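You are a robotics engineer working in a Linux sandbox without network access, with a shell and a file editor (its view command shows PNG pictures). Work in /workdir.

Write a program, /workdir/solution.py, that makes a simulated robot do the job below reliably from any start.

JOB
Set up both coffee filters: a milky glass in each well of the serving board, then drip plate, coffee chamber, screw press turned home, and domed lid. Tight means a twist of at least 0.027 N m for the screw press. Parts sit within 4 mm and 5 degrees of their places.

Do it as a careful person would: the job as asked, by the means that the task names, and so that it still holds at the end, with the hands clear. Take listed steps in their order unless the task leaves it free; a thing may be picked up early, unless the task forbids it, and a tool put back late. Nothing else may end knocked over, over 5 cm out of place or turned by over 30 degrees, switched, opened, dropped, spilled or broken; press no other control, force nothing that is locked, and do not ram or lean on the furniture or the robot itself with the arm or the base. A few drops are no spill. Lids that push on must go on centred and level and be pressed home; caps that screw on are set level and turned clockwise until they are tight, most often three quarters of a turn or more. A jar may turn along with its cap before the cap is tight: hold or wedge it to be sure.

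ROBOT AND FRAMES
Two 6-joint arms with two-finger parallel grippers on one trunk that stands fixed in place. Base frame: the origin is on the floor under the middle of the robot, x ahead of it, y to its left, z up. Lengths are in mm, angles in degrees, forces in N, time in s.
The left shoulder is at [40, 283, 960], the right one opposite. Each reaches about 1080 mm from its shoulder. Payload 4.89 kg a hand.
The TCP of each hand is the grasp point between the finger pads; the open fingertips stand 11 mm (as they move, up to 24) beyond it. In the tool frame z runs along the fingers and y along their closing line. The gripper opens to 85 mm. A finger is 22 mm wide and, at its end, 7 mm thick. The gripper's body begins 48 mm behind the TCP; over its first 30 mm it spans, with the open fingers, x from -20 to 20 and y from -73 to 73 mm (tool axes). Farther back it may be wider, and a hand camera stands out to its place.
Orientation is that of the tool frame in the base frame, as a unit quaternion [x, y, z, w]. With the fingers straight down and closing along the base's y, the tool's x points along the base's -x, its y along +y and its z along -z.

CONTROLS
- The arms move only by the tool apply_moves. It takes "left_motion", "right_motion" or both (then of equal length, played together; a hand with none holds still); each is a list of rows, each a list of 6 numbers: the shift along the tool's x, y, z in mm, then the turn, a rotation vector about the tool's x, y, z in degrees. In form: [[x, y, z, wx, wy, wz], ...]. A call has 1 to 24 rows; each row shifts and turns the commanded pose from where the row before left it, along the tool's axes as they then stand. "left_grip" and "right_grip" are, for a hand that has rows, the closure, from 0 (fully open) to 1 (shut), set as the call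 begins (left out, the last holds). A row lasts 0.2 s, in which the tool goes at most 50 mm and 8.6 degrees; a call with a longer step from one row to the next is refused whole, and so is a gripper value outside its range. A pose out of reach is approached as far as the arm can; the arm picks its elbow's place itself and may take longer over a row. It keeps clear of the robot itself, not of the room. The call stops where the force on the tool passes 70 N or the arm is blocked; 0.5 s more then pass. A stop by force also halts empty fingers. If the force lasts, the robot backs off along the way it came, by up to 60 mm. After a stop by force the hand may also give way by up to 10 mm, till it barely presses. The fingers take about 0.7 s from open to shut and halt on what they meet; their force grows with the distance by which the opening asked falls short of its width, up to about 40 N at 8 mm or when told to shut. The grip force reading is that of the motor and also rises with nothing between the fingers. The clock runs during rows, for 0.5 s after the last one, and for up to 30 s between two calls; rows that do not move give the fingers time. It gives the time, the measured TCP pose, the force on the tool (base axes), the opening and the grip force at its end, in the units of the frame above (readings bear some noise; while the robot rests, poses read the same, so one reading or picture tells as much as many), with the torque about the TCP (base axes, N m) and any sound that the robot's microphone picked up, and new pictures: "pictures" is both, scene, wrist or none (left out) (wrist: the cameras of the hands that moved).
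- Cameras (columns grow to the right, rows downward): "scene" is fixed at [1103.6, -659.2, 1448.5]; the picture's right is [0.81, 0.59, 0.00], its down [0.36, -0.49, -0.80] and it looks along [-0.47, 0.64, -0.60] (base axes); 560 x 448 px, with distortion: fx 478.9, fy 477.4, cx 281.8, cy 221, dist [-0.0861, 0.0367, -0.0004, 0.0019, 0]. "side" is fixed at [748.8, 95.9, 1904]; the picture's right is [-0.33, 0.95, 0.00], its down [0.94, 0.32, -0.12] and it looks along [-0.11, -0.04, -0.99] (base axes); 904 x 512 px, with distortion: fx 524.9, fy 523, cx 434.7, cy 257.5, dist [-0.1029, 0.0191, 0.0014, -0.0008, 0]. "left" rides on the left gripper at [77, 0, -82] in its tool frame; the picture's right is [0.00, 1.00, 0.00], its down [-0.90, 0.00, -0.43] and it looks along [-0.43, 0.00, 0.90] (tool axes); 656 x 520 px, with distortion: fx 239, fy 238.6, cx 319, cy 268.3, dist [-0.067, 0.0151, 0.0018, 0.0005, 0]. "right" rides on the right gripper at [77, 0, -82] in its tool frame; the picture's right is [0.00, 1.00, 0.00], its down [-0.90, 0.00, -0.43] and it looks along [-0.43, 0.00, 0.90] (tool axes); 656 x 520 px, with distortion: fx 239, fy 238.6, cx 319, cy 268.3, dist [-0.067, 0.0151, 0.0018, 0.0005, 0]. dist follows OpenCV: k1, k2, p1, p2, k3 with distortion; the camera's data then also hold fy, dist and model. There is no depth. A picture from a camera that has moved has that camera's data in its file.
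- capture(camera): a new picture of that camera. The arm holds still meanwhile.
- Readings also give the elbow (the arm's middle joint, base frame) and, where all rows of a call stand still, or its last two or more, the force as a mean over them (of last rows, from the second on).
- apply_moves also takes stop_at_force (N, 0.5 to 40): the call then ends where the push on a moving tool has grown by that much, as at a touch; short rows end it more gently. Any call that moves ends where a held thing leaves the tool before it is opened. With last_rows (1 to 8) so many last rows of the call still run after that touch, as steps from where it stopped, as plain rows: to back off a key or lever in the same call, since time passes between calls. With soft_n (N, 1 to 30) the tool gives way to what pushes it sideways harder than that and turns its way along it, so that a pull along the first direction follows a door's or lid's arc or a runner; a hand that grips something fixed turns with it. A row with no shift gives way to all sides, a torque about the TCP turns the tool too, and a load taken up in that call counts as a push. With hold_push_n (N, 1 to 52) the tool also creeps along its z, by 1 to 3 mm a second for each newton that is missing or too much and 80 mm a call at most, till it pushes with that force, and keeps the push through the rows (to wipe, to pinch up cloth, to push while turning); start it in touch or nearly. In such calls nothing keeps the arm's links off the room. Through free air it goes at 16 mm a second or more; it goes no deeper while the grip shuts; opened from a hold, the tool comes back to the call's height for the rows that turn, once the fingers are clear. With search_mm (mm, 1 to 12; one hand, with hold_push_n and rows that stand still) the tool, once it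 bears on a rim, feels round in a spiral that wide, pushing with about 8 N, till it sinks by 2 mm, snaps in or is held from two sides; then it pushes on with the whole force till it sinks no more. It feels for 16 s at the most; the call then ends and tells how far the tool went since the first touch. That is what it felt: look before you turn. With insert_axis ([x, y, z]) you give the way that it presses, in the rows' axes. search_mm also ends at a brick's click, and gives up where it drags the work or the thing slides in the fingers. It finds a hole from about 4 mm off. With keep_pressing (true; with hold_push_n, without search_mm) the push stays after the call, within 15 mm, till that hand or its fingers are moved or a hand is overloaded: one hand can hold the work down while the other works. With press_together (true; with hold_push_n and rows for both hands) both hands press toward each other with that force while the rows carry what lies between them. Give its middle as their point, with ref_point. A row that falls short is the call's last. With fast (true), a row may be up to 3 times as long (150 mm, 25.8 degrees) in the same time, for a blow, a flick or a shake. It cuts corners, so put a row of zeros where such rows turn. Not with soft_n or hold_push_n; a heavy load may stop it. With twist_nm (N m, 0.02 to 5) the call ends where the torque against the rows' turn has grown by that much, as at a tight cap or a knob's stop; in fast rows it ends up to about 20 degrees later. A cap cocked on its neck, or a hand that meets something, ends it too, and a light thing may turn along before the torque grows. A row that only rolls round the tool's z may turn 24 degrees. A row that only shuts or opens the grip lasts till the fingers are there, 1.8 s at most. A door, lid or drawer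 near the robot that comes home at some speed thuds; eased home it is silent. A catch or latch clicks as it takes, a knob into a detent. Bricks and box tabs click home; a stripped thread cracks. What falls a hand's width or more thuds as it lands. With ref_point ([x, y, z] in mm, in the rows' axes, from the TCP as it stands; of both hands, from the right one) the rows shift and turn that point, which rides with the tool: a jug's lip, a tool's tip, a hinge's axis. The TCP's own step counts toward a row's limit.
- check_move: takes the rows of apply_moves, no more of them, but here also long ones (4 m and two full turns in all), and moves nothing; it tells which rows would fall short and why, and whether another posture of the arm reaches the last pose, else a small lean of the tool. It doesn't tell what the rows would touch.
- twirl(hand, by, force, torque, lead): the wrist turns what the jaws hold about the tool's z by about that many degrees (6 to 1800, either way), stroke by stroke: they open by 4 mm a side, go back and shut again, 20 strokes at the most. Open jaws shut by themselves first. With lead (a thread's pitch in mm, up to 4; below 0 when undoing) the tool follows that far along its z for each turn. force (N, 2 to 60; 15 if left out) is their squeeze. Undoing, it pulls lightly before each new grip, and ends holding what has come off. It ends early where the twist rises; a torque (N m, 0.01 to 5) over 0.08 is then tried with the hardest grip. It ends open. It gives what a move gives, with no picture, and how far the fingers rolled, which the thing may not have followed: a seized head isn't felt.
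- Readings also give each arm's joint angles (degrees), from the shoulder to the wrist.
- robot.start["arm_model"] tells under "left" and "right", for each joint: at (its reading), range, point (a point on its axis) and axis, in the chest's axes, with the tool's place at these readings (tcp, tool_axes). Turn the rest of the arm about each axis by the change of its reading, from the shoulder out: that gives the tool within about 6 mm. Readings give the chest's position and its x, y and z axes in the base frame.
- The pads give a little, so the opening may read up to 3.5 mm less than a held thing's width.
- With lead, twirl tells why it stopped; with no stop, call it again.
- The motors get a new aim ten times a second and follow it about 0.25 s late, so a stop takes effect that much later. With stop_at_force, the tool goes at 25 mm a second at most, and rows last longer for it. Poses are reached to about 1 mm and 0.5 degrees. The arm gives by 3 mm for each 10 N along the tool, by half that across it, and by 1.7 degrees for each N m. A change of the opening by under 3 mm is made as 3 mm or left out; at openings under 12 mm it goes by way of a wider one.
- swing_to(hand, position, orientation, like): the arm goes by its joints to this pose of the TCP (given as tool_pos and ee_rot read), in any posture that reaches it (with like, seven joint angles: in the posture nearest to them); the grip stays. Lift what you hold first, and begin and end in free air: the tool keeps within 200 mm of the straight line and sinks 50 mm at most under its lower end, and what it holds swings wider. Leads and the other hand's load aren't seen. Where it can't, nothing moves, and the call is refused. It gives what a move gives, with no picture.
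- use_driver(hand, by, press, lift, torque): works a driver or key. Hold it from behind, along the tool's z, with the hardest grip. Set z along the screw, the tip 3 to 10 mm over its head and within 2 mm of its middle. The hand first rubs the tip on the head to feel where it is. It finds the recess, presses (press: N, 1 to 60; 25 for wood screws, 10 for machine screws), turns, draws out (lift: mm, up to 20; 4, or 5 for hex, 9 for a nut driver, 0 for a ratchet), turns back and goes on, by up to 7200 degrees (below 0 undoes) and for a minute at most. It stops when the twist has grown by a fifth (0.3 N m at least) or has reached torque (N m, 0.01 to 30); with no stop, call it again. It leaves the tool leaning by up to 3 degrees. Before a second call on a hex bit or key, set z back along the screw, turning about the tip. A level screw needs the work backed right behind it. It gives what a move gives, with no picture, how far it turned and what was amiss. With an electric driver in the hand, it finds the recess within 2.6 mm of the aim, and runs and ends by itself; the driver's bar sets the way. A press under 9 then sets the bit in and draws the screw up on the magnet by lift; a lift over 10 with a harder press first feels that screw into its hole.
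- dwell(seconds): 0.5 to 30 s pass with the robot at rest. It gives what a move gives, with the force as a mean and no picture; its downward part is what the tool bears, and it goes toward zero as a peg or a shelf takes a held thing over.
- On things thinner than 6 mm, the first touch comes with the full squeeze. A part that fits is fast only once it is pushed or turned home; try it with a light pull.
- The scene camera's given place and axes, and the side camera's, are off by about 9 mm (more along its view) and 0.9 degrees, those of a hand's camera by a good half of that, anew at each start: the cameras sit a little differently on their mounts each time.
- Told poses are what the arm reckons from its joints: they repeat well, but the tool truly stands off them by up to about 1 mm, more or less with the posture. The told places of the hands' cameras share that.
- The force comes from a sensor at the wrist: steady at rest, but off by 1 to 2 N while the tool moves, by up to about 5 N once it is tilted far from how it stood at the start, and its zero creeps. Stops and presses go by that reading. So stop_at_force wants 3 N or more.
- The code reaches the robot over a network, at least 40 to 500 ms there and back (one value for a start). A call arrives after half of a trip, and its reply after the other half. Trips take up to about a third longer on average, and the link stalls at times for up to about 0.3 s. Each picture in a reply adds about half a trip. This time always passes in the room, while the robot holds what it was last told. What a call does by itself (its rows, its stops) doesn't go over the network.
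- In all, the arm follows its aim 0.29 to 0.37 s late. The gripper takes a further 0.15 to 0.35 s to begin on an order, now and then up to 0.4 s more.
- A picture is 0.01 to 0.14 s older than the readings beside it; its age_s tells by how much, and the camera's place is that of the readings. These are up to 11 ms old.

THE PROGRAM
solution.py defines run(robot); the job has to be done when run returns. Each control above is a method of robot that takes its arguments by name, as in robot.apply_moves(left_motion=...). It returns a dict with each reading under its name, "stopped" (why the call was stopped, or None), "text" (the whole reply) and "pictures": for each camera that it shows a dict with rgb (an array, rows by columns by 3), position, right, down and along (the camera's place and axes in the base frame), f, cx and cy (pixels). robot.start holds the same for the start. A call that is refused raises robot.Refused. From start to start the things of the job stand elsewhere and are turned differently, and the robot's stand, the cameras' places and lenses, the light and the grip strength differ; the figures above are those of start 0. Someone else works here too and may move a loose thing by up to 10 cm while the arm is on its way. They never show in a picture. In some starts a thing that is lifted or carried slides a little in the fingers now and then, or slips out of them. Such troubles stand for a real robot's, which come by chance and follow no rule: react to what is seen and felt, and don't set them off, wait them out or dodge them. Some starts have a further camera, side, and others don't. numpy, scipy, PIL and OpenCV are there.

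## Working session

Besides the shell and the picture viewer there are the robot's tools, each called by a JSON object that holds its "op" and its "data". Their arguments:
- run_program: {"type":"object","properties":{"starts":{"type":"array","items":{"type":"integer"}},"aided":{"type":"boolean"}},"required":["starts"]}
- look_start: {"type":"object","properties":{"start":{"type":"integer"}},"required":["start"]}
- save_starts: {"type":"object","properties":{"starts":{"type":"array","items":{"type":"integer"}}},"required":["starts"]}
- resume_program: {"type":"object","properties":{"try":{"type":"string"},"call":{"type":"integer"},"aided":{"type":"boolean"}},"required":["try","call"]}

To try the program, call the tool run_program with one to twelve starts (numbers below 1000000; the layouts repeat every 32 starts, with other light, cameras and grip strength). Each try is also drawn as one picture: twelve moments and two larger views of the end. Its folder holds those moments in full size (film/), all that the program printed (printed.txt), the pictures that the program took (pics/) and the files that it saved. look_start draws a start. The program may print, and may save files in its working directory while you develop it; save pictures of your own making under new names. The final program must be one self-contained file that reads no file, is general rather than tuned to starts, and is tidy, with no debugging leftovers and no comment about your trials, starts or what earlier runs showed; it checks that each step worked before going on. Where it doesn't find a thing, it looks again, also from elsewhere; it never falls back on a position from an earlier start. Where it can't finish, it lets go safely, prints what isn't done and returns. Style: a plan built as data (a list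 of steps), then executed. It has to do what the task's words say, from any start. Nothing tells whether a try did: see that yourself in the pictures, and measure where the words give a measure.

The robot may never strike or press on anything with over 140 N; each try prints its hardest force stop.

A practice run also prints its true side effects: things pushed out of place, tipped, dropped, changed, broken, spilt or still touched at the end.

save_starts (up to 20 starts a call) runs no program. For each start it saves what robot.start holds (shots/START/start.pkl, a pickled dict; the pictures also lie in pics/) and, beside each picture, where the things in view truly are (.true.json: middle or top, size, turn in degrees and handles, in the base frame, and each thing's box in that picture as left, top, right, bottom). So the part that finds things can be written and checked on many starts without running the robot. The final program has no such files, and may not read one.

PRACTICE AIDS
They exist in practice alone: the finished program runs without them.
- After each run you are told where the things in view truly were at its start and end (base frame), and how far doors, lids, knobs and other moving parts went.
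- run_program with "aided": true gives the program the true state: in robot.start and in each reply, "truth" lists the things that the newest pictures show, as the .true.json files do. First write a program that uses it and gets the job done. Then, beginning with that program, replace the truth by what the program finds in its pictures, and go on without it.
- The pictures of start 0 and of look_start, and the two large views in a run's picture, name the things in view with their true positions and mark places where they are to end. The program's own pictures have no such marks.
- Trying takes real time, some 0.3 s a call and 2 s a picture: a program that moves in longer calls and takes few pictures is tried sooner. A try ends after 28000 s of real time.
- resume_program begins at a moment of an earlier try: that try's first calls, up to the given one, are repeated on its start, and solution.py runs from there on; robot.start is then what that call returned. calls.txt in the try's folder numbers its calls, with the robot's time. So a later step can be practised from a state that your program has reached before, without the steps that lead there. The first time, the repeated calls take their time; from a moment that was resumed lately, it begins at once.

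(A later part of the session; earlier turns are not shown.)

View /workdir/v/scenes0.png

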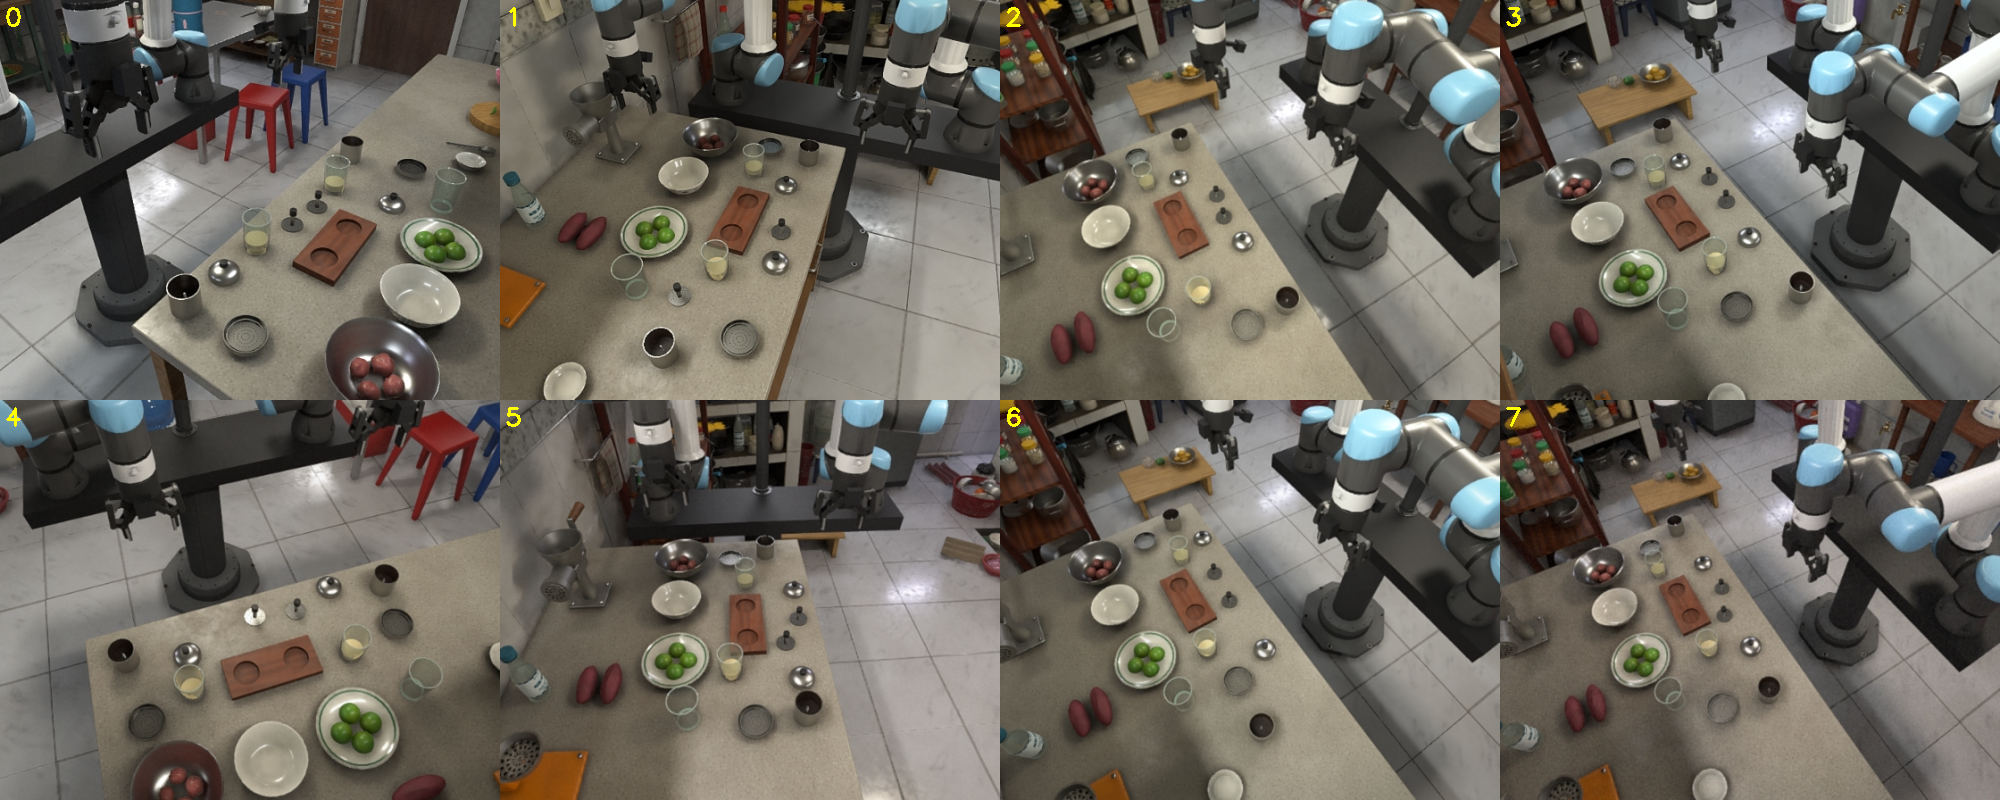

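View /workdir/v/scenes1.png

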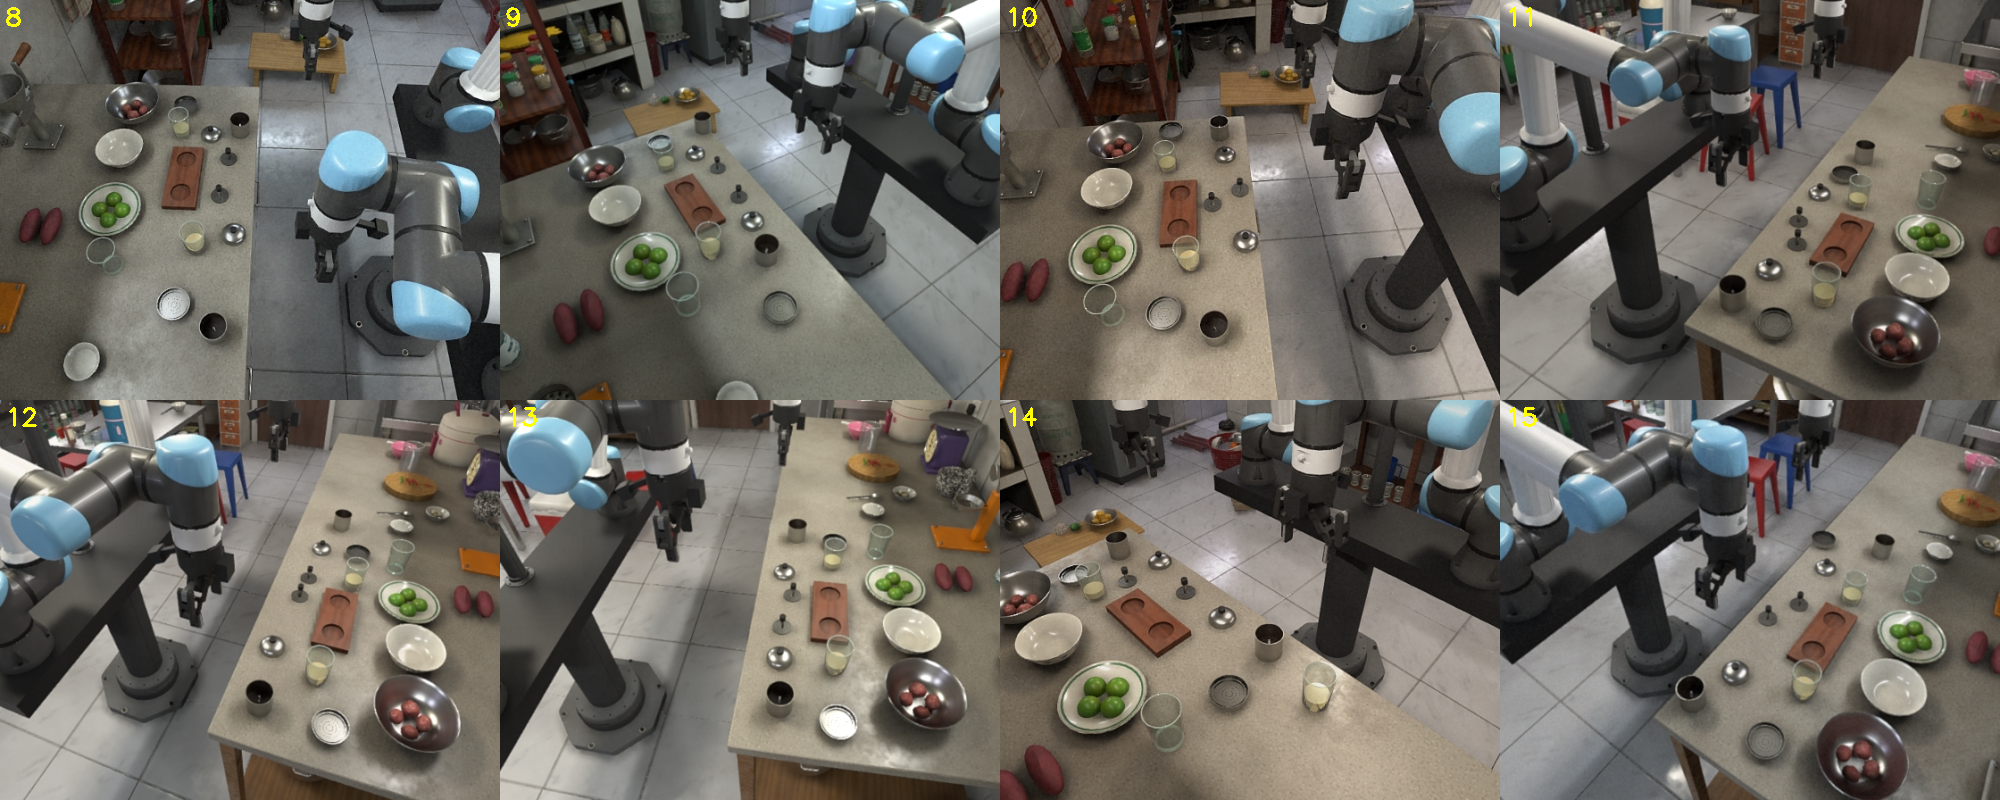

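```bash
cd /workdir; cat > lst.py <<'E'
import json,pickle,sys,glob
for s in sorted(int(x.split('/')[1]) for x in glob.glob('shots/*')):
    if len(sys.argv)>1 and str(s) not in sys.argv[1:]: continue
    d=pickle.load(open(f'shots/{s}/start.pkl','rb'))
    th={}
    for c in d['pictures']:
        for t in json.load(open(f'shots/{s}/pics/000_{c}.true.json'))['things']:
            th[(t['name'],tuple(t.get('centre',[0])))]=t
    print('== start',s,'L',d['left_tool_pos'],'R',d['right_tool_pos'], {c:(p['rgb'].shape[:2],p['f'],list(map(float,p['position']))) for c,p in d['pictures'].items() if c in('scene','side')})
    for k in sorted(th):
        t=th[k]
        if 'size' not in t: print('   ',t); continue
        print('   ',t['name'],t['centre'],t['yaw'],end=';')
    print()
E
python3 lst.py 12 13 14 15; python3 lst.py | grep ==
```

```text
== start 12 L [538.1, 271.9, 1101.1] R [569.0, -325.2, 1045.5] {'scene': ((448, 560), 387.7, [803.4, -724.4, 1510.0]), 'side': ((512, 904), 440.3, [597.1, 254.9, 1857.9])}
    coffee chamber [686.0, -365.0, 830.0] -50.0;    coffee chamber [752.0, 398.0, 830.0] -90.0;    domed lid [668.0, -202.0, 818.0] -151.0;    domed lid [710.0, 241.0, 818.0] -78.0;    drip plate [828.0, 247.0, 809.0] -87.0;    drip plate [843.0, -372.0, 809.0] -81.0;    milky glass [790.0, -253.0, 842.0] -5.0;    milky glass [830.0, 98.0, 842.0] -83.0;    screw press [691.0, -1.0, 823.0] 87.0;    screw press [699.0, 85.0, 823.0] -121.0;    serving board [805.0, -60.0, 809.0] -90.0;
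== start 13 L [683.5, 353.8, 1068.3] R [533.4, -172.6, 1133.1] {'scene': ((448, 560), 411.8, [748.0, -685.2, 1541.8]), 'side': ((512, 904), 497.6, [907.7, 209.8, 1806.0])}
    coffee chamber [744.0, 311.0, 830.0] -102.0;    coffee chamber [747.0, -304.0, 830.0] -38.0;    domed lid [721.0, 131.0, 818.0] 5.0;    domed lid [736.0, -178.0, 818.0] 149.0;    drip plate [869.0, 293.0, 809.0] -174.0;    drip plate [874.0, -330.0, 809.0] -73.0;    juice glass [1000.0, 265.0, 848.0] -90.0;    milky glass [861.0, 189.0, 842.0] 154.0;    milky glass [869.0, -181.0, 842.0] -123.0;    sauce dish [1010.0, 500.0, 813.0] -90.0;    screw press [732.0, -78.0, 823.0] -44.0;    screw press [751.0, 41.0, 823.0] -144.0;    {'name': 'spoon drawer', 'centre': [853.0, 520.0, 689.0], 'handles': [[640.0, 520.0, 705.0]], 'moves': 'slides', 'axis': [-1.0, 0.0, 0.0], 'now': 0.0, 'shut_open': [0.0, 315.0]}

== start 14 L [607.7, 227.7, 1058.0] R [614.9, -288.9, 1049.2] {'scene': ((448, 560), 455.9, [1112.9, 572.0, 1480.1]), 'side': ((512, 904), 662.7, [757.3, 11.3, 1860.3])}
    coffee chamber [674.0, 202.0, 830.0] -148.0;    coffee chamber [700.0, -348.0, 830.0] -177.0;    domed lid [645.0, -232.0, 818.0] -2.0;    domed lid [674.0, 56.0, 818.0] -55.0;    drip plate [811.0, 224.0, 809.0] -25.0;    drip plate [845.0, -340.0, 809.0] -103.0;    juice glass [950.0, 215.0, 848.0] -90.0;    milky glass [701.0, 351.0, 842.0] 17.0;    milky glass [841.0, -238.0, 842.0] -79.0;    pork bowl [1000.0, -310.0, 833.0] -90.0;    pork piece [972.0, -310.0, 824.0] -90.0;    pork piece [999.0, -284.0, 825.0] 180.0;    pork piece [1000.0, -339.0, 824.0] 0.0;    screw press [674.0, -80.0, 823.0] -160.0;    screw press [754.0, -226.0, 823.0] -102.0;    serving board [805.0, -60.0, 809.0] -90.0;
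== start 15 L [581.7, 205.6, 1081.1] R [653.4, -248.5, 1044.0] {'scene': ((448, 560), 419.3, [963.4, -645.6, 1548.0]), 'side': ((512, 904), 501.8, [710.1, -174.8, 1873.9])}
    coffee chamber [648.0, -381.0, 830.0] -3.0;    coffee chamber [805.0, 347.0, 830.0] -60.0;    domed lid [683.0, -270.0, 818.0] 52.0;    domed lid [692.0, 182.0, 818.0] -59.0;    drip plate [626.0, 299.0, 809.0] 59.0;    drip plate [829.0, -371.0, 809.0] 80.0;    milky glass [806.0, 106.0, 842.0] -115.0;    milky glass [836.0, -224.0, 842.0] -101.0;    pork bowl [1000.0, -310.0, 833.0] -90.0;    pork piece [972.0, -310.0, 824.0] -90.0;    pork piece [999.0, -284.0, 825.0] 180.0;    pork piece [1000.0, -339.0, 824.0] 0.0;    screw press [654.0, -84.0, 823.0] 72.0;    screw press [698.0, 7.0, 823.0] -158.0;    serving board [805.0, -60.0, 809.0] -90.0;    {'name': 'utensil drawer', 'centre': [803.0, -80.0, 689.0], 'handles': [[590.0, -80.0, 705.0]], 'moves': 'slides', 'axis': [-1.0, 0.0, 0.0], 'now': 0.0, 'shut_open': [0.0, 315.0], 'box': [414, 266, 439, 295]}

== start 0 L [581.1, 207.2, 1056.6] R [618.2, -325.7, 1133.5] {'scene': ((448, 560), 478.9, [1103.6, -659.2, 1448.5]), 'side': ((512, 904), 524.9, [748.8, 95.9, 1904.0])}
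== start 1 L [540.6, 149.0, 1059.6] R [563.9, -458.4, 1040.4] {'scene': ((448, 560), 432.2, [1268.4, 126.3, 1577.8]), 'side': ((512, 904), 420.1, [856.0, -302.3, 1880.4])}
== start 2 L [532.4, 175.1, 1143.1] R [614.6, -209.2, 1081.3] {'scene': ((448, 560), 375.3, [910.9, 539.6, 1675.6]), 'side': ((512, 904), 537.1, [906.1, -186.5, 1829.4])}
== start 3 L [633.0, 289.7, 1085.7] R [589.0, -257.5, 1077.9] {'scene': ((448, 560), 537.9, [1146.8, 798.0, 1825.5]), 'side': ((512, 904), 447.4, [707.6, -113.5, 1852.1])}
== start 4 L [591.3, 309.2, 1133.5] R [595.2, -183.4, 1048.7] {'scene': ((448, 560), 469.7, [1210.7, -157.4, 1680.8]), 'side': ((512, 904), 497.8, [661.5, 337.3, 1786.3])}
== start 5 L [592.2, 142.5, 1057.1] R [552.1, -288.6, 1118.7] {'scene': ((448, 560), 388.1, [1325.8, -114.8, 1539.8]), 'side': ((512, 904), 474.6, [755.6, -124.6, 1894.4])}
== start 6 L [522.8, 202.6, 1121.1] R [559.2, -241.2, 1106.4] {'scene': ((448, 560), 377.3, [933.8, 512.4, 1687.2]), 'side': ((512, 904), 454.2, [763.2, -62.2, 1885.9])}
== start 7 L [537.9, 156.4, 1065.9] R [635.4, -376.5, 1126.5] {'scene': ((448, 560), 359.5, [893.0, 538.2, 1661.0]), 'side': ((512, 904), 662.7, [1038.3, -22.8, 1822.2])}
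== start 8 L [519.3, 210.4, 1041.2] R [522.2, -318.9, 1046.4] {'scene': ((448, 560), 416.6, [636.0, 499.0, 1685.3]), 'side': ((512, 904), 617.0, [986.8, -54.1, 1828.9])}
== start 9 L [558.5, 220.3, 1054.3] R [532.8, -173.8, 1058.8] {'scene': ((448, 560), 389.2, [1022.2, 694.9, 1541.9]), 'side': ((512, 904), 662.7, [867.8, -159.0, 1834.2])}
== start 10 L [531.3, 177.5, 1137.3] R [509.8, -233.2, 1067.5] {'scene': ((448, 560), 413.2, [723.5, 590.1, 1605.0]), 'side': ((512, 904), 455.3, [801.1, -209.8, 1824.5])}
== start 11 L [602.0, 240.2, 1122.5] R [594.5, -234.8, 1056.4] {'scene': ((448, 560), 551.3, [1060.1, -990.0, 1621.8]), 'side': ((512, 904), 662.7, [732.4, 25.0, 1861.1])}
== start 12 L [538.1, 271.9, 1101.1] R [569.0, -325.2, 1045.5] {'scene': ((448, 560), 387.7, [803.4, -724.4, 1510.0]), 'side': ((512, 904), 440.3, [597.1, 254.9, 1857.9])}
== start 13 L [683.5, 353.8, 1068.3] R [533.4, -172.6, 1133.1] {'scene': ((448, 560), 411.8, [748.0, -685.2, 1541.8]), 'side': ((512, 904), 497.6, [907.7, 209.8, 1806.0])}
== start 14 L [607.7, 227.7, 1058.0] R [614.9, -288.9, 1049.2] {'scene': ((448, 560), 455.9, [1112.9, 572.0, 1480.1]), 'side': ((512, 904), 662.7, [757.3, 11.3, 1860.3])}
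== start 15 L [581.7, 205.6, 1081.1] R [653.4, -248.5, 1044.0] {'scene': ((448, 560), 419.3, [963.4, -645.6, 1548.0]), 'side': ((512, 904), 501.8, [710.1, -174.8, 1873.9])}
```

{"op": "look_start", "data": {"start": 1}}

```text
t: 0.0
left_tool_pos: [540.6, 149.0, 1059.6]
left_ee_rot: [-0.001, 1.0, 0.0, 0.001]
left_contact_force: [0.0, 0.0, 0.0]
left_ft_torque: [0.0, 0.0, 0.0]
left_grip_width: 85.2
left_grip_force: 0.1
left_joint angles: [15.4, 6.9, 0.0, 94.9, 101.9, 90.0, 15.4]
left_elbow: [107.9, 400.0, 1381.9]
right_tool_pos: [563.9, -458.4, 1040.4]
right_ee_rot: [0.0, 1.0, -0.001, 0.001]
right_contact_force: [0.0, 0.0, 0.0]
right_ft_torque: [0.0, 0.0, 0.0]
right_grip_width: 85.2
right_grip_force: 0.0
right_joint angles: [-19.8, 1.1, 0.0, 104.1, 105.3, 90.1, -19.8]
right_elbow: [69.9, -416.0, 1384.8]
chest position: [-0.1, -0.1, 960.2]
chest axes: [[1.0, 0.0004, 0.0], [-0.0004, 1.0, 0.0], [0.0, 0.0, 1.0]]
pictures: runs/002_start1/pics/000_scene.png, runs/002_start1/pics/000_right.png, runs/002_start1/pics/000_left.png, runs/002_start1/pics/000_side.png
```

View /workdir/runs/002_start1/pics/000_scene.png

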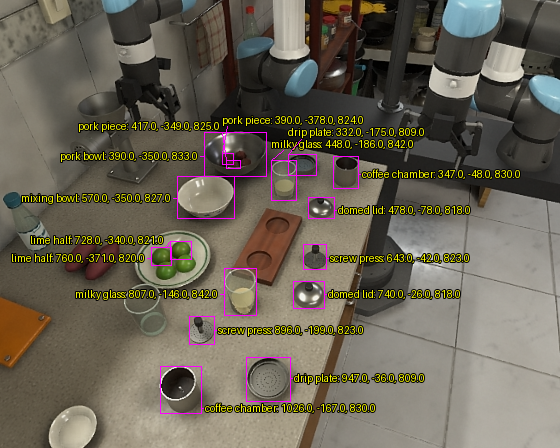

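View /workdir/runs/002_start1/pics/000_right.png

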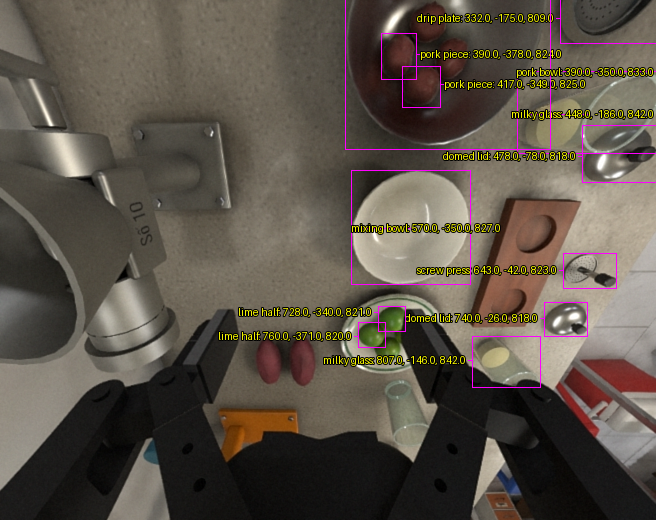

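View /workdir/runs/002_start1/pics/000_side.png

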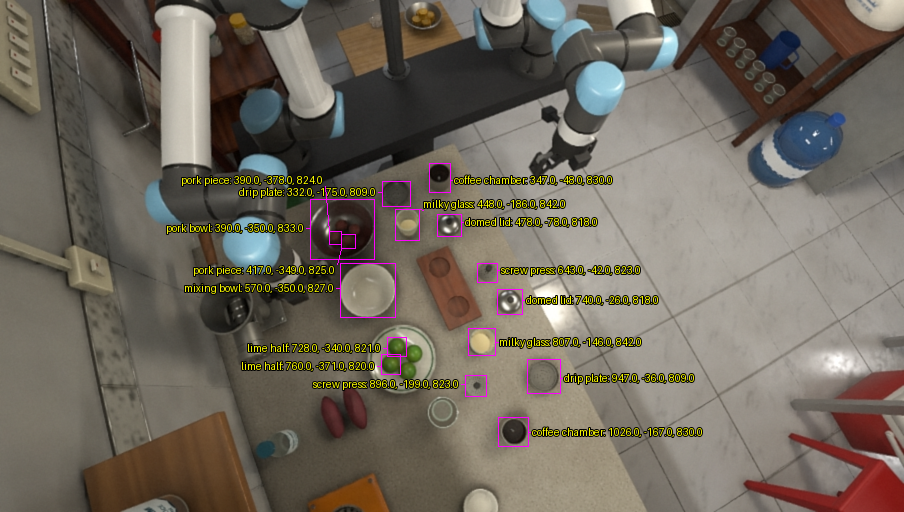

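```bash
mkdir -p /workdir/dev && cd /workdir && cat > dev/lib0.py <<'E'
import numpy as np, pickle, json
from scipy.spatial.transform import Rotation as Rot
DOWN=np.diag([-1.,1,-1])
def Rz(a): return Rot.from_euler('z',a,degrees=True).as_matrix()
def Ry(a): return Rot.from_euler('y',a,degrees=True).as_matrix()
def Rx(a): return Rot.from_euler('x',a,degrees=True).as_matrix()
class Bot:
    def __init__(s,robot):
        s.r=robot; s.last=robot.start; s.log=[]
    def pose(s,h):
        return np.array(s.last[h+'_tool_pos'],float), Rot.from_quat(s.last[h+'_ee_rot']).as_matrix()
    def rows(s,h,p1,R1,step=45,rstep=8):
        p0,R0=s.pose(h); p1=np.array(p1,float)
        w=Rot.from_matrix(R0.T@R1).as_rotvec()
        n=int(max(1,np.ceil(np.linalg.norm(p1-p0)/step),np.ceil(np.degrees(np.linalg.norm(w))/rstep)))
        out=[];R=R0
        for i in range(n):
            out.append([float(x) for x in list(R.T@(p1-p0)/n)+list(np.degrees(w)/n)])
            R=R@Rot.from_rotvec(w/n).as_matrix()
        return out
    def do(s,name,**k):
        s.last=getattr(s.r,name)(**k); return s.last
    def go(s,h,p,R=None,step=45,rstep=8,grip=None,say=True,**k):
        if R is None: R=s.pose(h)[1]
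        rows=s.rows(h,p,R,step,rstep)
        while rows:
            a={h+'_motion':rows[:24]}; rows=rows[24:]
            if grip is not None: a[h+'_grip']=grip
            kk=dict(k)
            if rows: kk.pop('pictures',None)
            s.do('apply_moves',**a,**kk)
            if s.last['stopped']: break
        if say: s.say(h,'go %s'%np.round(p,1))
        return s.last
    def grip(s,h,g,n=1,**k):
        s.do('apply_moves',**{h+'_motion':[[0]*6]*n,h+'_grip':g},**k); s.say(h,'grip %s'%g); return s.last
    def say(s,h,t=''):
        l=s.last
        print(t,'| t',l['t'],'p',l[h+'_tool_pos'],'q',l[h+'_ee_rot'],'F',l[h+'_contact_force'],'T',l[h+'_ft_torque'],'w',l[h+'_grip_width'],'gf',l[h+'_grip_force'],'stop',l['stopped'])
    def snap(s,h,tag=''):
        r=s.r.capture(camera=h)
        s.log.append(dict(tag=tag,hand=h,pic=r['pictures'][h],last={k:v for k,v in s.last.items() if k!='pictures'},truth=r.get('truth')))
        return r
    def save(s,n='log.pkl'):
        pickle.dump(s.log,open(n,'wb'))
E
cat > dev/e1.py <<'E'
def run(robot):
    b=Bot(robot)
    print(robot.start.keys()); print(robot.start['truth'])
    h='right'
    T={'ch':(704,-320,60),'lid':(709,-213,37),'gl':(715,-110,85),'pr':(740,-4,47),'pl':(834,-310,19),'bd':(855,-60,18)}
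    first=True
    for n,(x,y,ht) in T.items():
        # camera straight above
        b.go(h,[x+77,y,800+max(ht+30,110)],DOWN)
        if first: print(b.last['text'])
        r=b.snap(h,n+'_top')
        if first: print(r.keys()); print(r['text']); print(r['truth'])
        first=False
        b.go(h,[x,y,800+ht+30],DOWN)
        b.snap(h,n+'_obl')
        b.go(h,[x-70,y,800+ht+30],DOWN)
        b.snap(h,n+'_obl2')
        b.go(h,[x-70,y,930],DOWN)
    b.save()
E
cat dev/lib0.py dev/e1.py > solution.py
```

```text
(no output)
```

{"op": "run_program", "data": {"starts": [0], "aided": true}}

```text
start 0: the program ran to its end; ended at 44 s after 42 calls; force stops 0; side effects: none; picture: runs/003_start0/film.png
truly, at the start (base frame, mm): milky glass middle [752.0, 178.0, 842.0], turned -2.0 degrees; drip plate middle [885.0, 375.0, 809.0], turned 99.0 degrees; coffee chamber middle [722.0, 335.0, 830.0], turned -16.0 degrees; domed lid middle [899.0, 199.0, 818.0], turned 177.0 degrees; milky glass middle [715.0, -110.0, 842.0], turned -57.0 degrees; drip plate middle [834.0, -310.0, 809.0], turned 38.0 degrees; coffee chamber middle [704.0, -320.0, 830.0], turned -93.0 degrees; domed lid middle [709.0, -213.0, 818.0], turned 77.0 degrees; screw press middle [740.0, -4.0, 823.0], turned 11.0 degrees; screw press middle [753.0, 88.0, 823.0], turned 11.0 degrees; serving board middle [855.0, -10.0, 809.0], turned -90.0 degrees
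truly, at the end (base frame, mm): milky glass middle [752.0, 178.0, 842.0], turned -2.0 degrees; drip plate middle [885.0, 375.0, 809.0], turned 99.0 degrees; coffee chamber middle [722.0, 335.0, 830.0], turned -16.0 degrees; domed lid middle [899.0, 199.0, 818.0], turned 177.0 degrees; milky glass middle [715.0, -110.0, 842.0], turned -57.0 degrees; drip plate middle [834.0, -310.0, 809.0], turned 38.0 degrees; coffee chamber middle [704.0, -320.0, 830.0], turned -93.0 degrees; domed lid middle [709.0, -213.0, 818.0], turned 77.0 degrees; screw press middle [740.0, -4.0, 823.0], turned 11.0 degrees; screw press middle [753.0, 88.0, 823.0], turned 11.0 degrees; serving board middle [855.0, -10.0, 809.0], turned -90.0 degrees; utensil drawer middle [853.0, -30.0, 689.0], slid to 0.0 (shut 0.0, open 315.0); mixing bowl middle [1050.0, -80.0, 827.0], turned -90.0 degrees; lime half middle [1009.0, 110.0, 820.0], turned -90.0 degrees; lime half middle [1040.0, 77.0, 821.0], turned 0.0 degrees; pork piece middle [1022.0, -260.0, 824.0], turned -90.0 degrees
truly, parts that move: utensil drawer slides from 0 (shut) to 315 (open) mm: 0 at the start, 0 to 0 on the way, 0 at the end
 -0.02] w 85.1 gf 0.0 stop None
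go [ 639 -213  930] | t 12.9 p [639.6, -213.1, 929.7] q [-0.002, 1.0, -0.001, -0.003] F [0.0, 0.4, 0.0] T [-0.04, -0.01, -0.02] w 85.1 gf 0.0 stop None
go [ 792 -110  915] | t 15.6 p [792.8, -111.4, 917.1] q [0.003, 1.0, 0.002, 0.0] F [-0.1, 0.2, 0.2] T [-0.03, -0.01, -0.01] w 85.1 gf 0.1 stop None
go [ 715 -110  915] | t 17.9 p [715.5, -109.2, 913.1] q [-0.002, 1.0, -0.002, 0.003] F [0.6, 0.2, 0.6] T [0.0, 0.08, 0.02] w 85.1 gf 0.0 stop None
go [ 645 -110  915] | t 19.4 p [645.0, -110.0, 914.9] q [-0.001, 1.0, 0.002, 0.001] F [0.3, 0.5, 0.2] T [-0.08, 0.05, 0.0] w 85.1 gf 0.0 stop None
go [ 645 -110  930] | t 20.8 p [644.9, -109.7, 930.2] q [0.003, 1.0, -0.001, -0.004] F [-0.1, 0.2, 0.0] T [-0.01, 0.02, 0.0] w 85.1 gf 0.1 stop None
go [817  -4 910] | t 23.8 p [816.3, -4.3, 911.3] q [-0.001, 1.0, 0.002, 0.001] F [0.4, 0.3, 0.1] T [-0.02, 0.06, -0.02] w 85.1 gf 0.0 stop None
go [740  -4 877] | t 25.4 p [739.9, -3.6, 877.3] q [0.0, 1.0, -0.002, 0.003] F [0.1, 0.2, 0.2] T [-0.01, 0.03, 0.01] w 85.1 gf 0.1 stop None
go [670  -4 877] | t 27.0 p [669.5, -3.6, 877.2] q [0.0, 1.0, -0.001, -0.002] F [0.1, 0.4, 0.7] T [-0.05, 0.0, -0.01] w 85.1 gf 0.0 stop None
go [670  -4 930] | t 28.5 p [670.5, -4.9, 930.2] q [0.0, 1.0, 0.0, -0.001] F [0.2, -0.1, 0.3] T [0.03, 0.05, 0.0] w 85.1 gf 0.0 stop None
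go [ 911 -310  910] | t 31.1 p [910.5, -309.6, 910.1] q [-0.001, 1.0, 0.001, -0.002] F [0.0, 0.3, 0.7] T [-0.01, 0.01, -0.02] w 85.1 gf 0.0 stop None
go [ 834 -310  849] | t 33.0 p [834.3, -309.8, 848.1] q [0.0, 1.0, -0.001, 0.005] F [0.1, 0.2, 0.5] T [-0.02, 0.04, 0.0] w 85.1 gf 0.0 stop None
go [ 764 -310  849] | t 35.4 p [765.0, -309.9, 849.2] q [0.0, 1.0, 0.0, -0.003] F [-0.2, 0.2, 0.4] T [-0.01, -0.02, 0.0] w 85.1 gf 0.1 stop None
go [ 764 -310  930] | t 36.9 p [764.0, -309.9, 930.2] q [0.0, 1.0, 0.0, -0.001] F [0.2, 0.0, -0.2] T [0.02, 0.02, 0.01] w 85.1 gf 0.1 stop None
go [932 -60 910] | t 39.3 p [906.6, -96.0, 912.1] q [0.0, 1.0, 0.002, 0.005] F [-0.4, 0.1, 0.2] T [0.02, -0.07, -0.01] w 85.1 gf 0.1 stop None
go [855 -60 848] | t 40.9 p [855.3, -62.0, 849.1] q [0.001, 1.0, -0.001, 0.0] F [-0.1, -0.2, 0.3] T [0.05, 0.01, 0.01] w 85.1 gf 0.0 stop None
go [785 -60 848] | t 42.4 p [784.1, -58.5, 847.5] q [0.001, 1.0, 0.0, 0.001] F [0.3, -0.3, 0.0] T [0.06, 0.04, -0.02] w 85.1 gf 0.0 stop None
go [785 -60 930] | t 44.1 p [784.9, -60.3, 930.5] q [0.001, 1.0, -0.001, -0.001] F [-0.1, -0.1, 0.6] T [0.04, -0.01, -0.03] w 85.1 gf 0.1 stop None
```

```bash
cd /workdir; ls runs/003_start0 runs/003_start0/pics | head -60; head -c 5000 runs/003_start0/printed.txt; cat runs/003_start0/calls.txt | head
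```

```text
runs/003_start0:
calls.txt
film
film.png
log.pkl
pics
printed.txt
solution.py

runs/003_start0/pics:
000_left.json
000_left.png
000_right.json
000_right.png
000_scene.json
000_scene.png
000_side.json
000_side.png
002_right.json
002_right.png
004_right.json
004_right.png
007_right.json
007_right.png
010_right.json
010_right.png
012_right.json
012_right.png
015_right.json
015_right.png
018_right.json
018_right.png
021_right.json
021_right.png
023_right.json
023_right.png
027_right.json
027_right.png
029_right.json
029_right.png
031_right.json
031_right.png
035_right.json
035_right.png
037_right.json
037_right.png
039_right.json
039_right.png
043_right.json
043_right.png
045_right.json
045_right.png
048_right.json
048_right.png
dict_keys(['stopped', 'text', 't', 'left_tool_pos', 'left_ee_rot', 'left_contact_force', 'left_ft_torque', 'left_grip_width', 'left_grip_force', 'left_joint angles', 'left_elbow', 'right_tool_pos', 'right_ee_rot', 'right_contact_force', 'right_ft_torque', 'right_grip_width', 'right_grip_force', 'right_joint angles', 'right_elbow', 'chest position', 'chest axes', 'truth', 'pictures', 'arm_model'])
[{'name': 'milky glass', 'centre': [752.0, 178.0, 842.0], 'size': [62.0, 62.0, 85.0], 'yaw': -2.0, 'tilt': 0, 'foot_top_z': [800.0, 885.0]}, {'name': 'drip plate', 'centre': [885.0, 375.0, 809.0], 'size': [79.0, 79.0, 19.0], 'yaw': 99.0, 'tilt': 0, 'foot_top_z': [800.0, 819.0]}, {'name': 'coffee chamber', 'centre': [722.0, 335.0, 830.0], 'size': [60.0, 60.0, 60.0], 'yaw': -16.0, 'tilt': 0, 'foot_top_z': [800.0, 860.0]}, {'name': 'domed lid', 'centre': [899.0, 199.0, 818.0], 'size': [68.0, 68.0, 37.0], 'yaw': 177.0, 'tilt': 0, 'foot_top_z': [800.0, 837.0]}, {'name': 'milky glass', 'centre': [715.0, -110.0, 842.0], 'size': [62.0, 62.0, 85.0], 'yaw':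 -57.0, 'tilt': 0, 'foot_top_z': [800.0, 885.0]}, {'name': 'drip plate', 'centre': [834.0, -310.0, 809.0], 'size': [79.0, 79.0, 19.0], 'yaw': 38.0, 'tilt': 0, 'foot_top_z': [800.0, 819.0]}, {'name': 'coffee chamber', 'centre': [704.0, -320.0, 830.0], 'size': [60.0, 60.0, 60.0], 'yaw': -93.0, 'tilt': 0, 'foot_top_z': [800.0, 860.0]}, {'name': 'domed lid', 'centre': [709.0, -213.0, 818.0], 'size': [68.0, 68.0, 37.0], 'yaw': 77.0, 'tilt': 0, 'foot_top_z': [800.0, 837.0]}, {'name': 'screw press', 'centre': [740.0, -4.0, 823.0], 'size': [50.0, 50.0, 47.0], 'yaw': 11.0, 'tilt': 0, 'foot_top_z': [800.0, 847.0]}, {'name': 'screw press', 'centre': [753.0, 88.0, 823.0], 'size': [50.0, 50.0, 47.0], 'yaw': 11.0, 'tilt': 0, 'foot_top_z': [800.0, 847.0]}, {'name': 'serving board', 'centre': [855.0, -10.0, 809.0], 'size': [210.0, 94.0, 18.0], 'yaw': -90.0, 'tilt': 0, 'foot_top_z': [800.0, 818.0]}]
go [ 781 -320  910] | t 2.3 p [781.7, -320.3, 909.6] q [0.0, 1.0, 0.0, -0.001] F [0.1, -0.5, 0.7] T [0.07, -0.01, 0.0] w 85.1 gf 0.1 stop None
t: 2.3
left_tool_pos: [581.3, 207.5, 1056.5]
left_ee_rot: [0.0, 1.0, 0.0, 0.0]
left_contact_force: [0.1, -0.4, 0.1]
left_ft_torque: [0.06, 0.01, 0.0]
left_grip_width: 85.1
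left_grip_force: 0.0
left_joint angles: [8.4, 8.5, 0.0, 93.5, 102.0, 90.0, 8.3]
left_elbow: [121.1, 404.0, 1380.0]
right_tool_pos: [781.7, -320.3, 909.6]
right_ee_rot: [0.0, 1.0, 0.0, -0.001]
right_contact_force: [0.1, -0.5, 0.7]
right_ft_torque: [0.07, -0.01, 0.0]
right_grip_width: 85.1
right_grip_force: 0.1
right_joint angles: [-2.7, 36.7, 0.0, 75.7, 112.3, 90.0, -2.7]
right_elbow: [314.1, -425.0, 1301.1]
right joints allow a turn about the tool's z of: [170.0, -170.0]
chest position: [0.3, -0.3, 959.8]
chest axes: [[1.0, 0.0001, -0.0001], [-0.0001, 1.0, 0.0001], [0.0001, -0.0001, 1.0]]
dict_keys(['stopped', 'text', 'taken', 'truth', 'pictures'])
taken
[{'name': 'milky glass', 'centre': [752.0, 178.0, 842.0], 'size': [62.0, 62.0, 85.0], 'yaw': -2.0, 'tilt': 0, 'foot_top_z': [800.0, 885.0]}, {'name': 'drip plate', 'centre': [885.0, 375.0, 809.0], 'size': [79.0, 79.0, 19.0], 'yaw': 99.0, 'tilt': 0, 'foot_top_z': [800.0, 819.0]}, {'name': 'coffee chamber', 'centre': [722.0, 335.0, 830.0], 'size': [60.0, 60.0, 60.0], 'yaw': -16.0, 'tilt': 0, 'foot_top_z': [800.0, 860.0]}, {'name': 'domed lid', 'centre': [899.0, 199.0, 818.0], 'size': [68.0, 68.0, 37.0], 'yaw': 177.0, 'tilt': 0, 'foot_top_z': [800.0, 837.0]}, {'name': 'milky glass', 'centre': [715.0, -110.0, 842.0], 'size': [62.0, 62.0, 85.0], 'yaw': -57.0, 'tilt': 0, 'foot_top_z': [800.0, 885.0]}, {'name': 'drip plate', 'centre': [834.0, -310.0, 809.0], 'size': [79.0, 79.0, 19.0], 'yaw': 38.0, 'tilt': 0, 'foot_top_z': [800.0, 819.0]}, {'name': 'coffee chamber', 'centre': [704.0, -320.0, 830.0], 'size': [60.0, 60.0, 60.0], 'yaw': -93.0, 'tilt': 0, 'foot_top_z': [800.0, 860.0]}, {'name': 'domed lid', 'centre': [709.0, -213.0, 818.0], 'size': [68.0, 68.0, 37.0], 'yaw': 77.0, 'tilt': 0, 'foot_top_z': [800.0, 837.0]}, {'name':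 'screw press', 'centre': [740.0, -4.0, 823.0], 'size': [50.0, 50.0, 47.0], 'yaw': 11.0, 'tilt': 0, 'foot_top_z': [800.0, 847.0]}, {'name': 'screw press', 'centre': [753.0, 88.0, 823.0], 'size': [50.0, 50.0, 47.0], 'yaw': 11.0, 'tilt': 0, 'foot_top_z': [800.0, 847.0]}, {'name': 'pork piece', 'centre': [1022.0, -260.0, 824.0], 'size': [36.0, 30.0, 25.0], 'yaw': -90.0, 'tilt': 0, 'foot_top_z': [811.0, 836.0]}, {'name': 'pork piece', 'centre': [1050.0, -289.0, 824.0], 'size': [36.0, 30.0, 25.0], 'yaw': 0.0, 'tilt': 0, 'foot_top_z': [811.0, 836.0]}, {'name': 'pork bowl', 'centre': [1050.0, -260.0, 833.0], 'size': [170.0, 162.0, 66.0], 'yaw': -90.0, 'tilt': 0, 'foot_top_z': [800.0, 866.0]}, {'name': 'pork piece', 'centre': [1049.0, -234.0, 825.0], 'size': [40.0, 34.0, 29.0], 'yaw': 180.0, 'tilt': 0, 'foot_top_z': [811.0, 840.0]}, {'name': 'pork piece', 'centre': [1078.0, -260.0, 824.0], 'size': [38.0, 32.0, 27.0], 'yaw': 90.01 2.3 s apply_moves
2 2.5 s capture
3 3.9 s apply_moves
4 4.1 s capture
5 5.4 s apply_moves
6 5.6 s capture
7 6.7 s apply_moves
8 8.5 s apply_moves
9 8.7 s capture
10 10.0 s apply_moves
```

```bash
cd /workdir; python3 -c "
import pickle,cv2,numpy as np
L=pickle.load(open('runs/003_start0/log.pkl','rb'))
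for g in range(3):
    ims=[l['pic']['rgb'] for l in L[g*6:g*6+6]]
    cv2.imwrite(f'v/c{g}.png',np.vstack([np.hstack(ims[:3]),np.hstack(ims[3:])])[...,::-1])
for l in L[:6]: print(l['pic']['position'],l['last']['right_tool_pos'],l['last']['right_ee_rot'],l['pic']['right'],l['pic']['along'],l['pic']['age_s'])
"
```

```text
[ 705.7 -319.7  991.1] [781.7, -320.3, 909.6] [0.0, 1.0, 0.0, -0.001] [ 1.2e-03  1.0e+00 -8.0e-04] [ 0.4297 -0.0012 -0.903 ] 0.052
[ 627.8 -319.5  971.7] [703.5, -319.8, 890.3] [0.001, 1.0, 0.0, 0.002] [ 1.6e-03  1.0e+00 -8.0e-04] [ 0.4299 -0.0014 -0.9029] 0.036
[ 557.9 -319.6  971.3] [633.9, -319.9, 890.0] [0.001, 1.0, 0.0, 0.001] [ 2.2e-03  1.0e+00 -5.0e-04] [ 0.431  -0.0014 -0.9024] 0.051
[ 710.  -212.9  989.5] [785.8, -212.2, 908.5] [-0.003, 1.0, -0.002, -0.003] [-0.0071  1.     -0.0026] [ 4.259e-01  7.000e-04 -9.048e-01] 0.031
[ 632.5 -212.7  948.2] [708.6, -213.0, 867.3] [0.003, 1.0, 0.003, 0.003] [0.0054 1.     0.004 ] [ 0.4328  0.0013 -0.9015] 0.032
[ 563.4 -213.3  948.7] [638.6, -213.2, 867.2] [-0.002, 1.0, -0.001, -0.002] [-0.0032  1.     -0.0014] [ 4.256e-01  1.000e-04 -9.049e-01] 0.04
```

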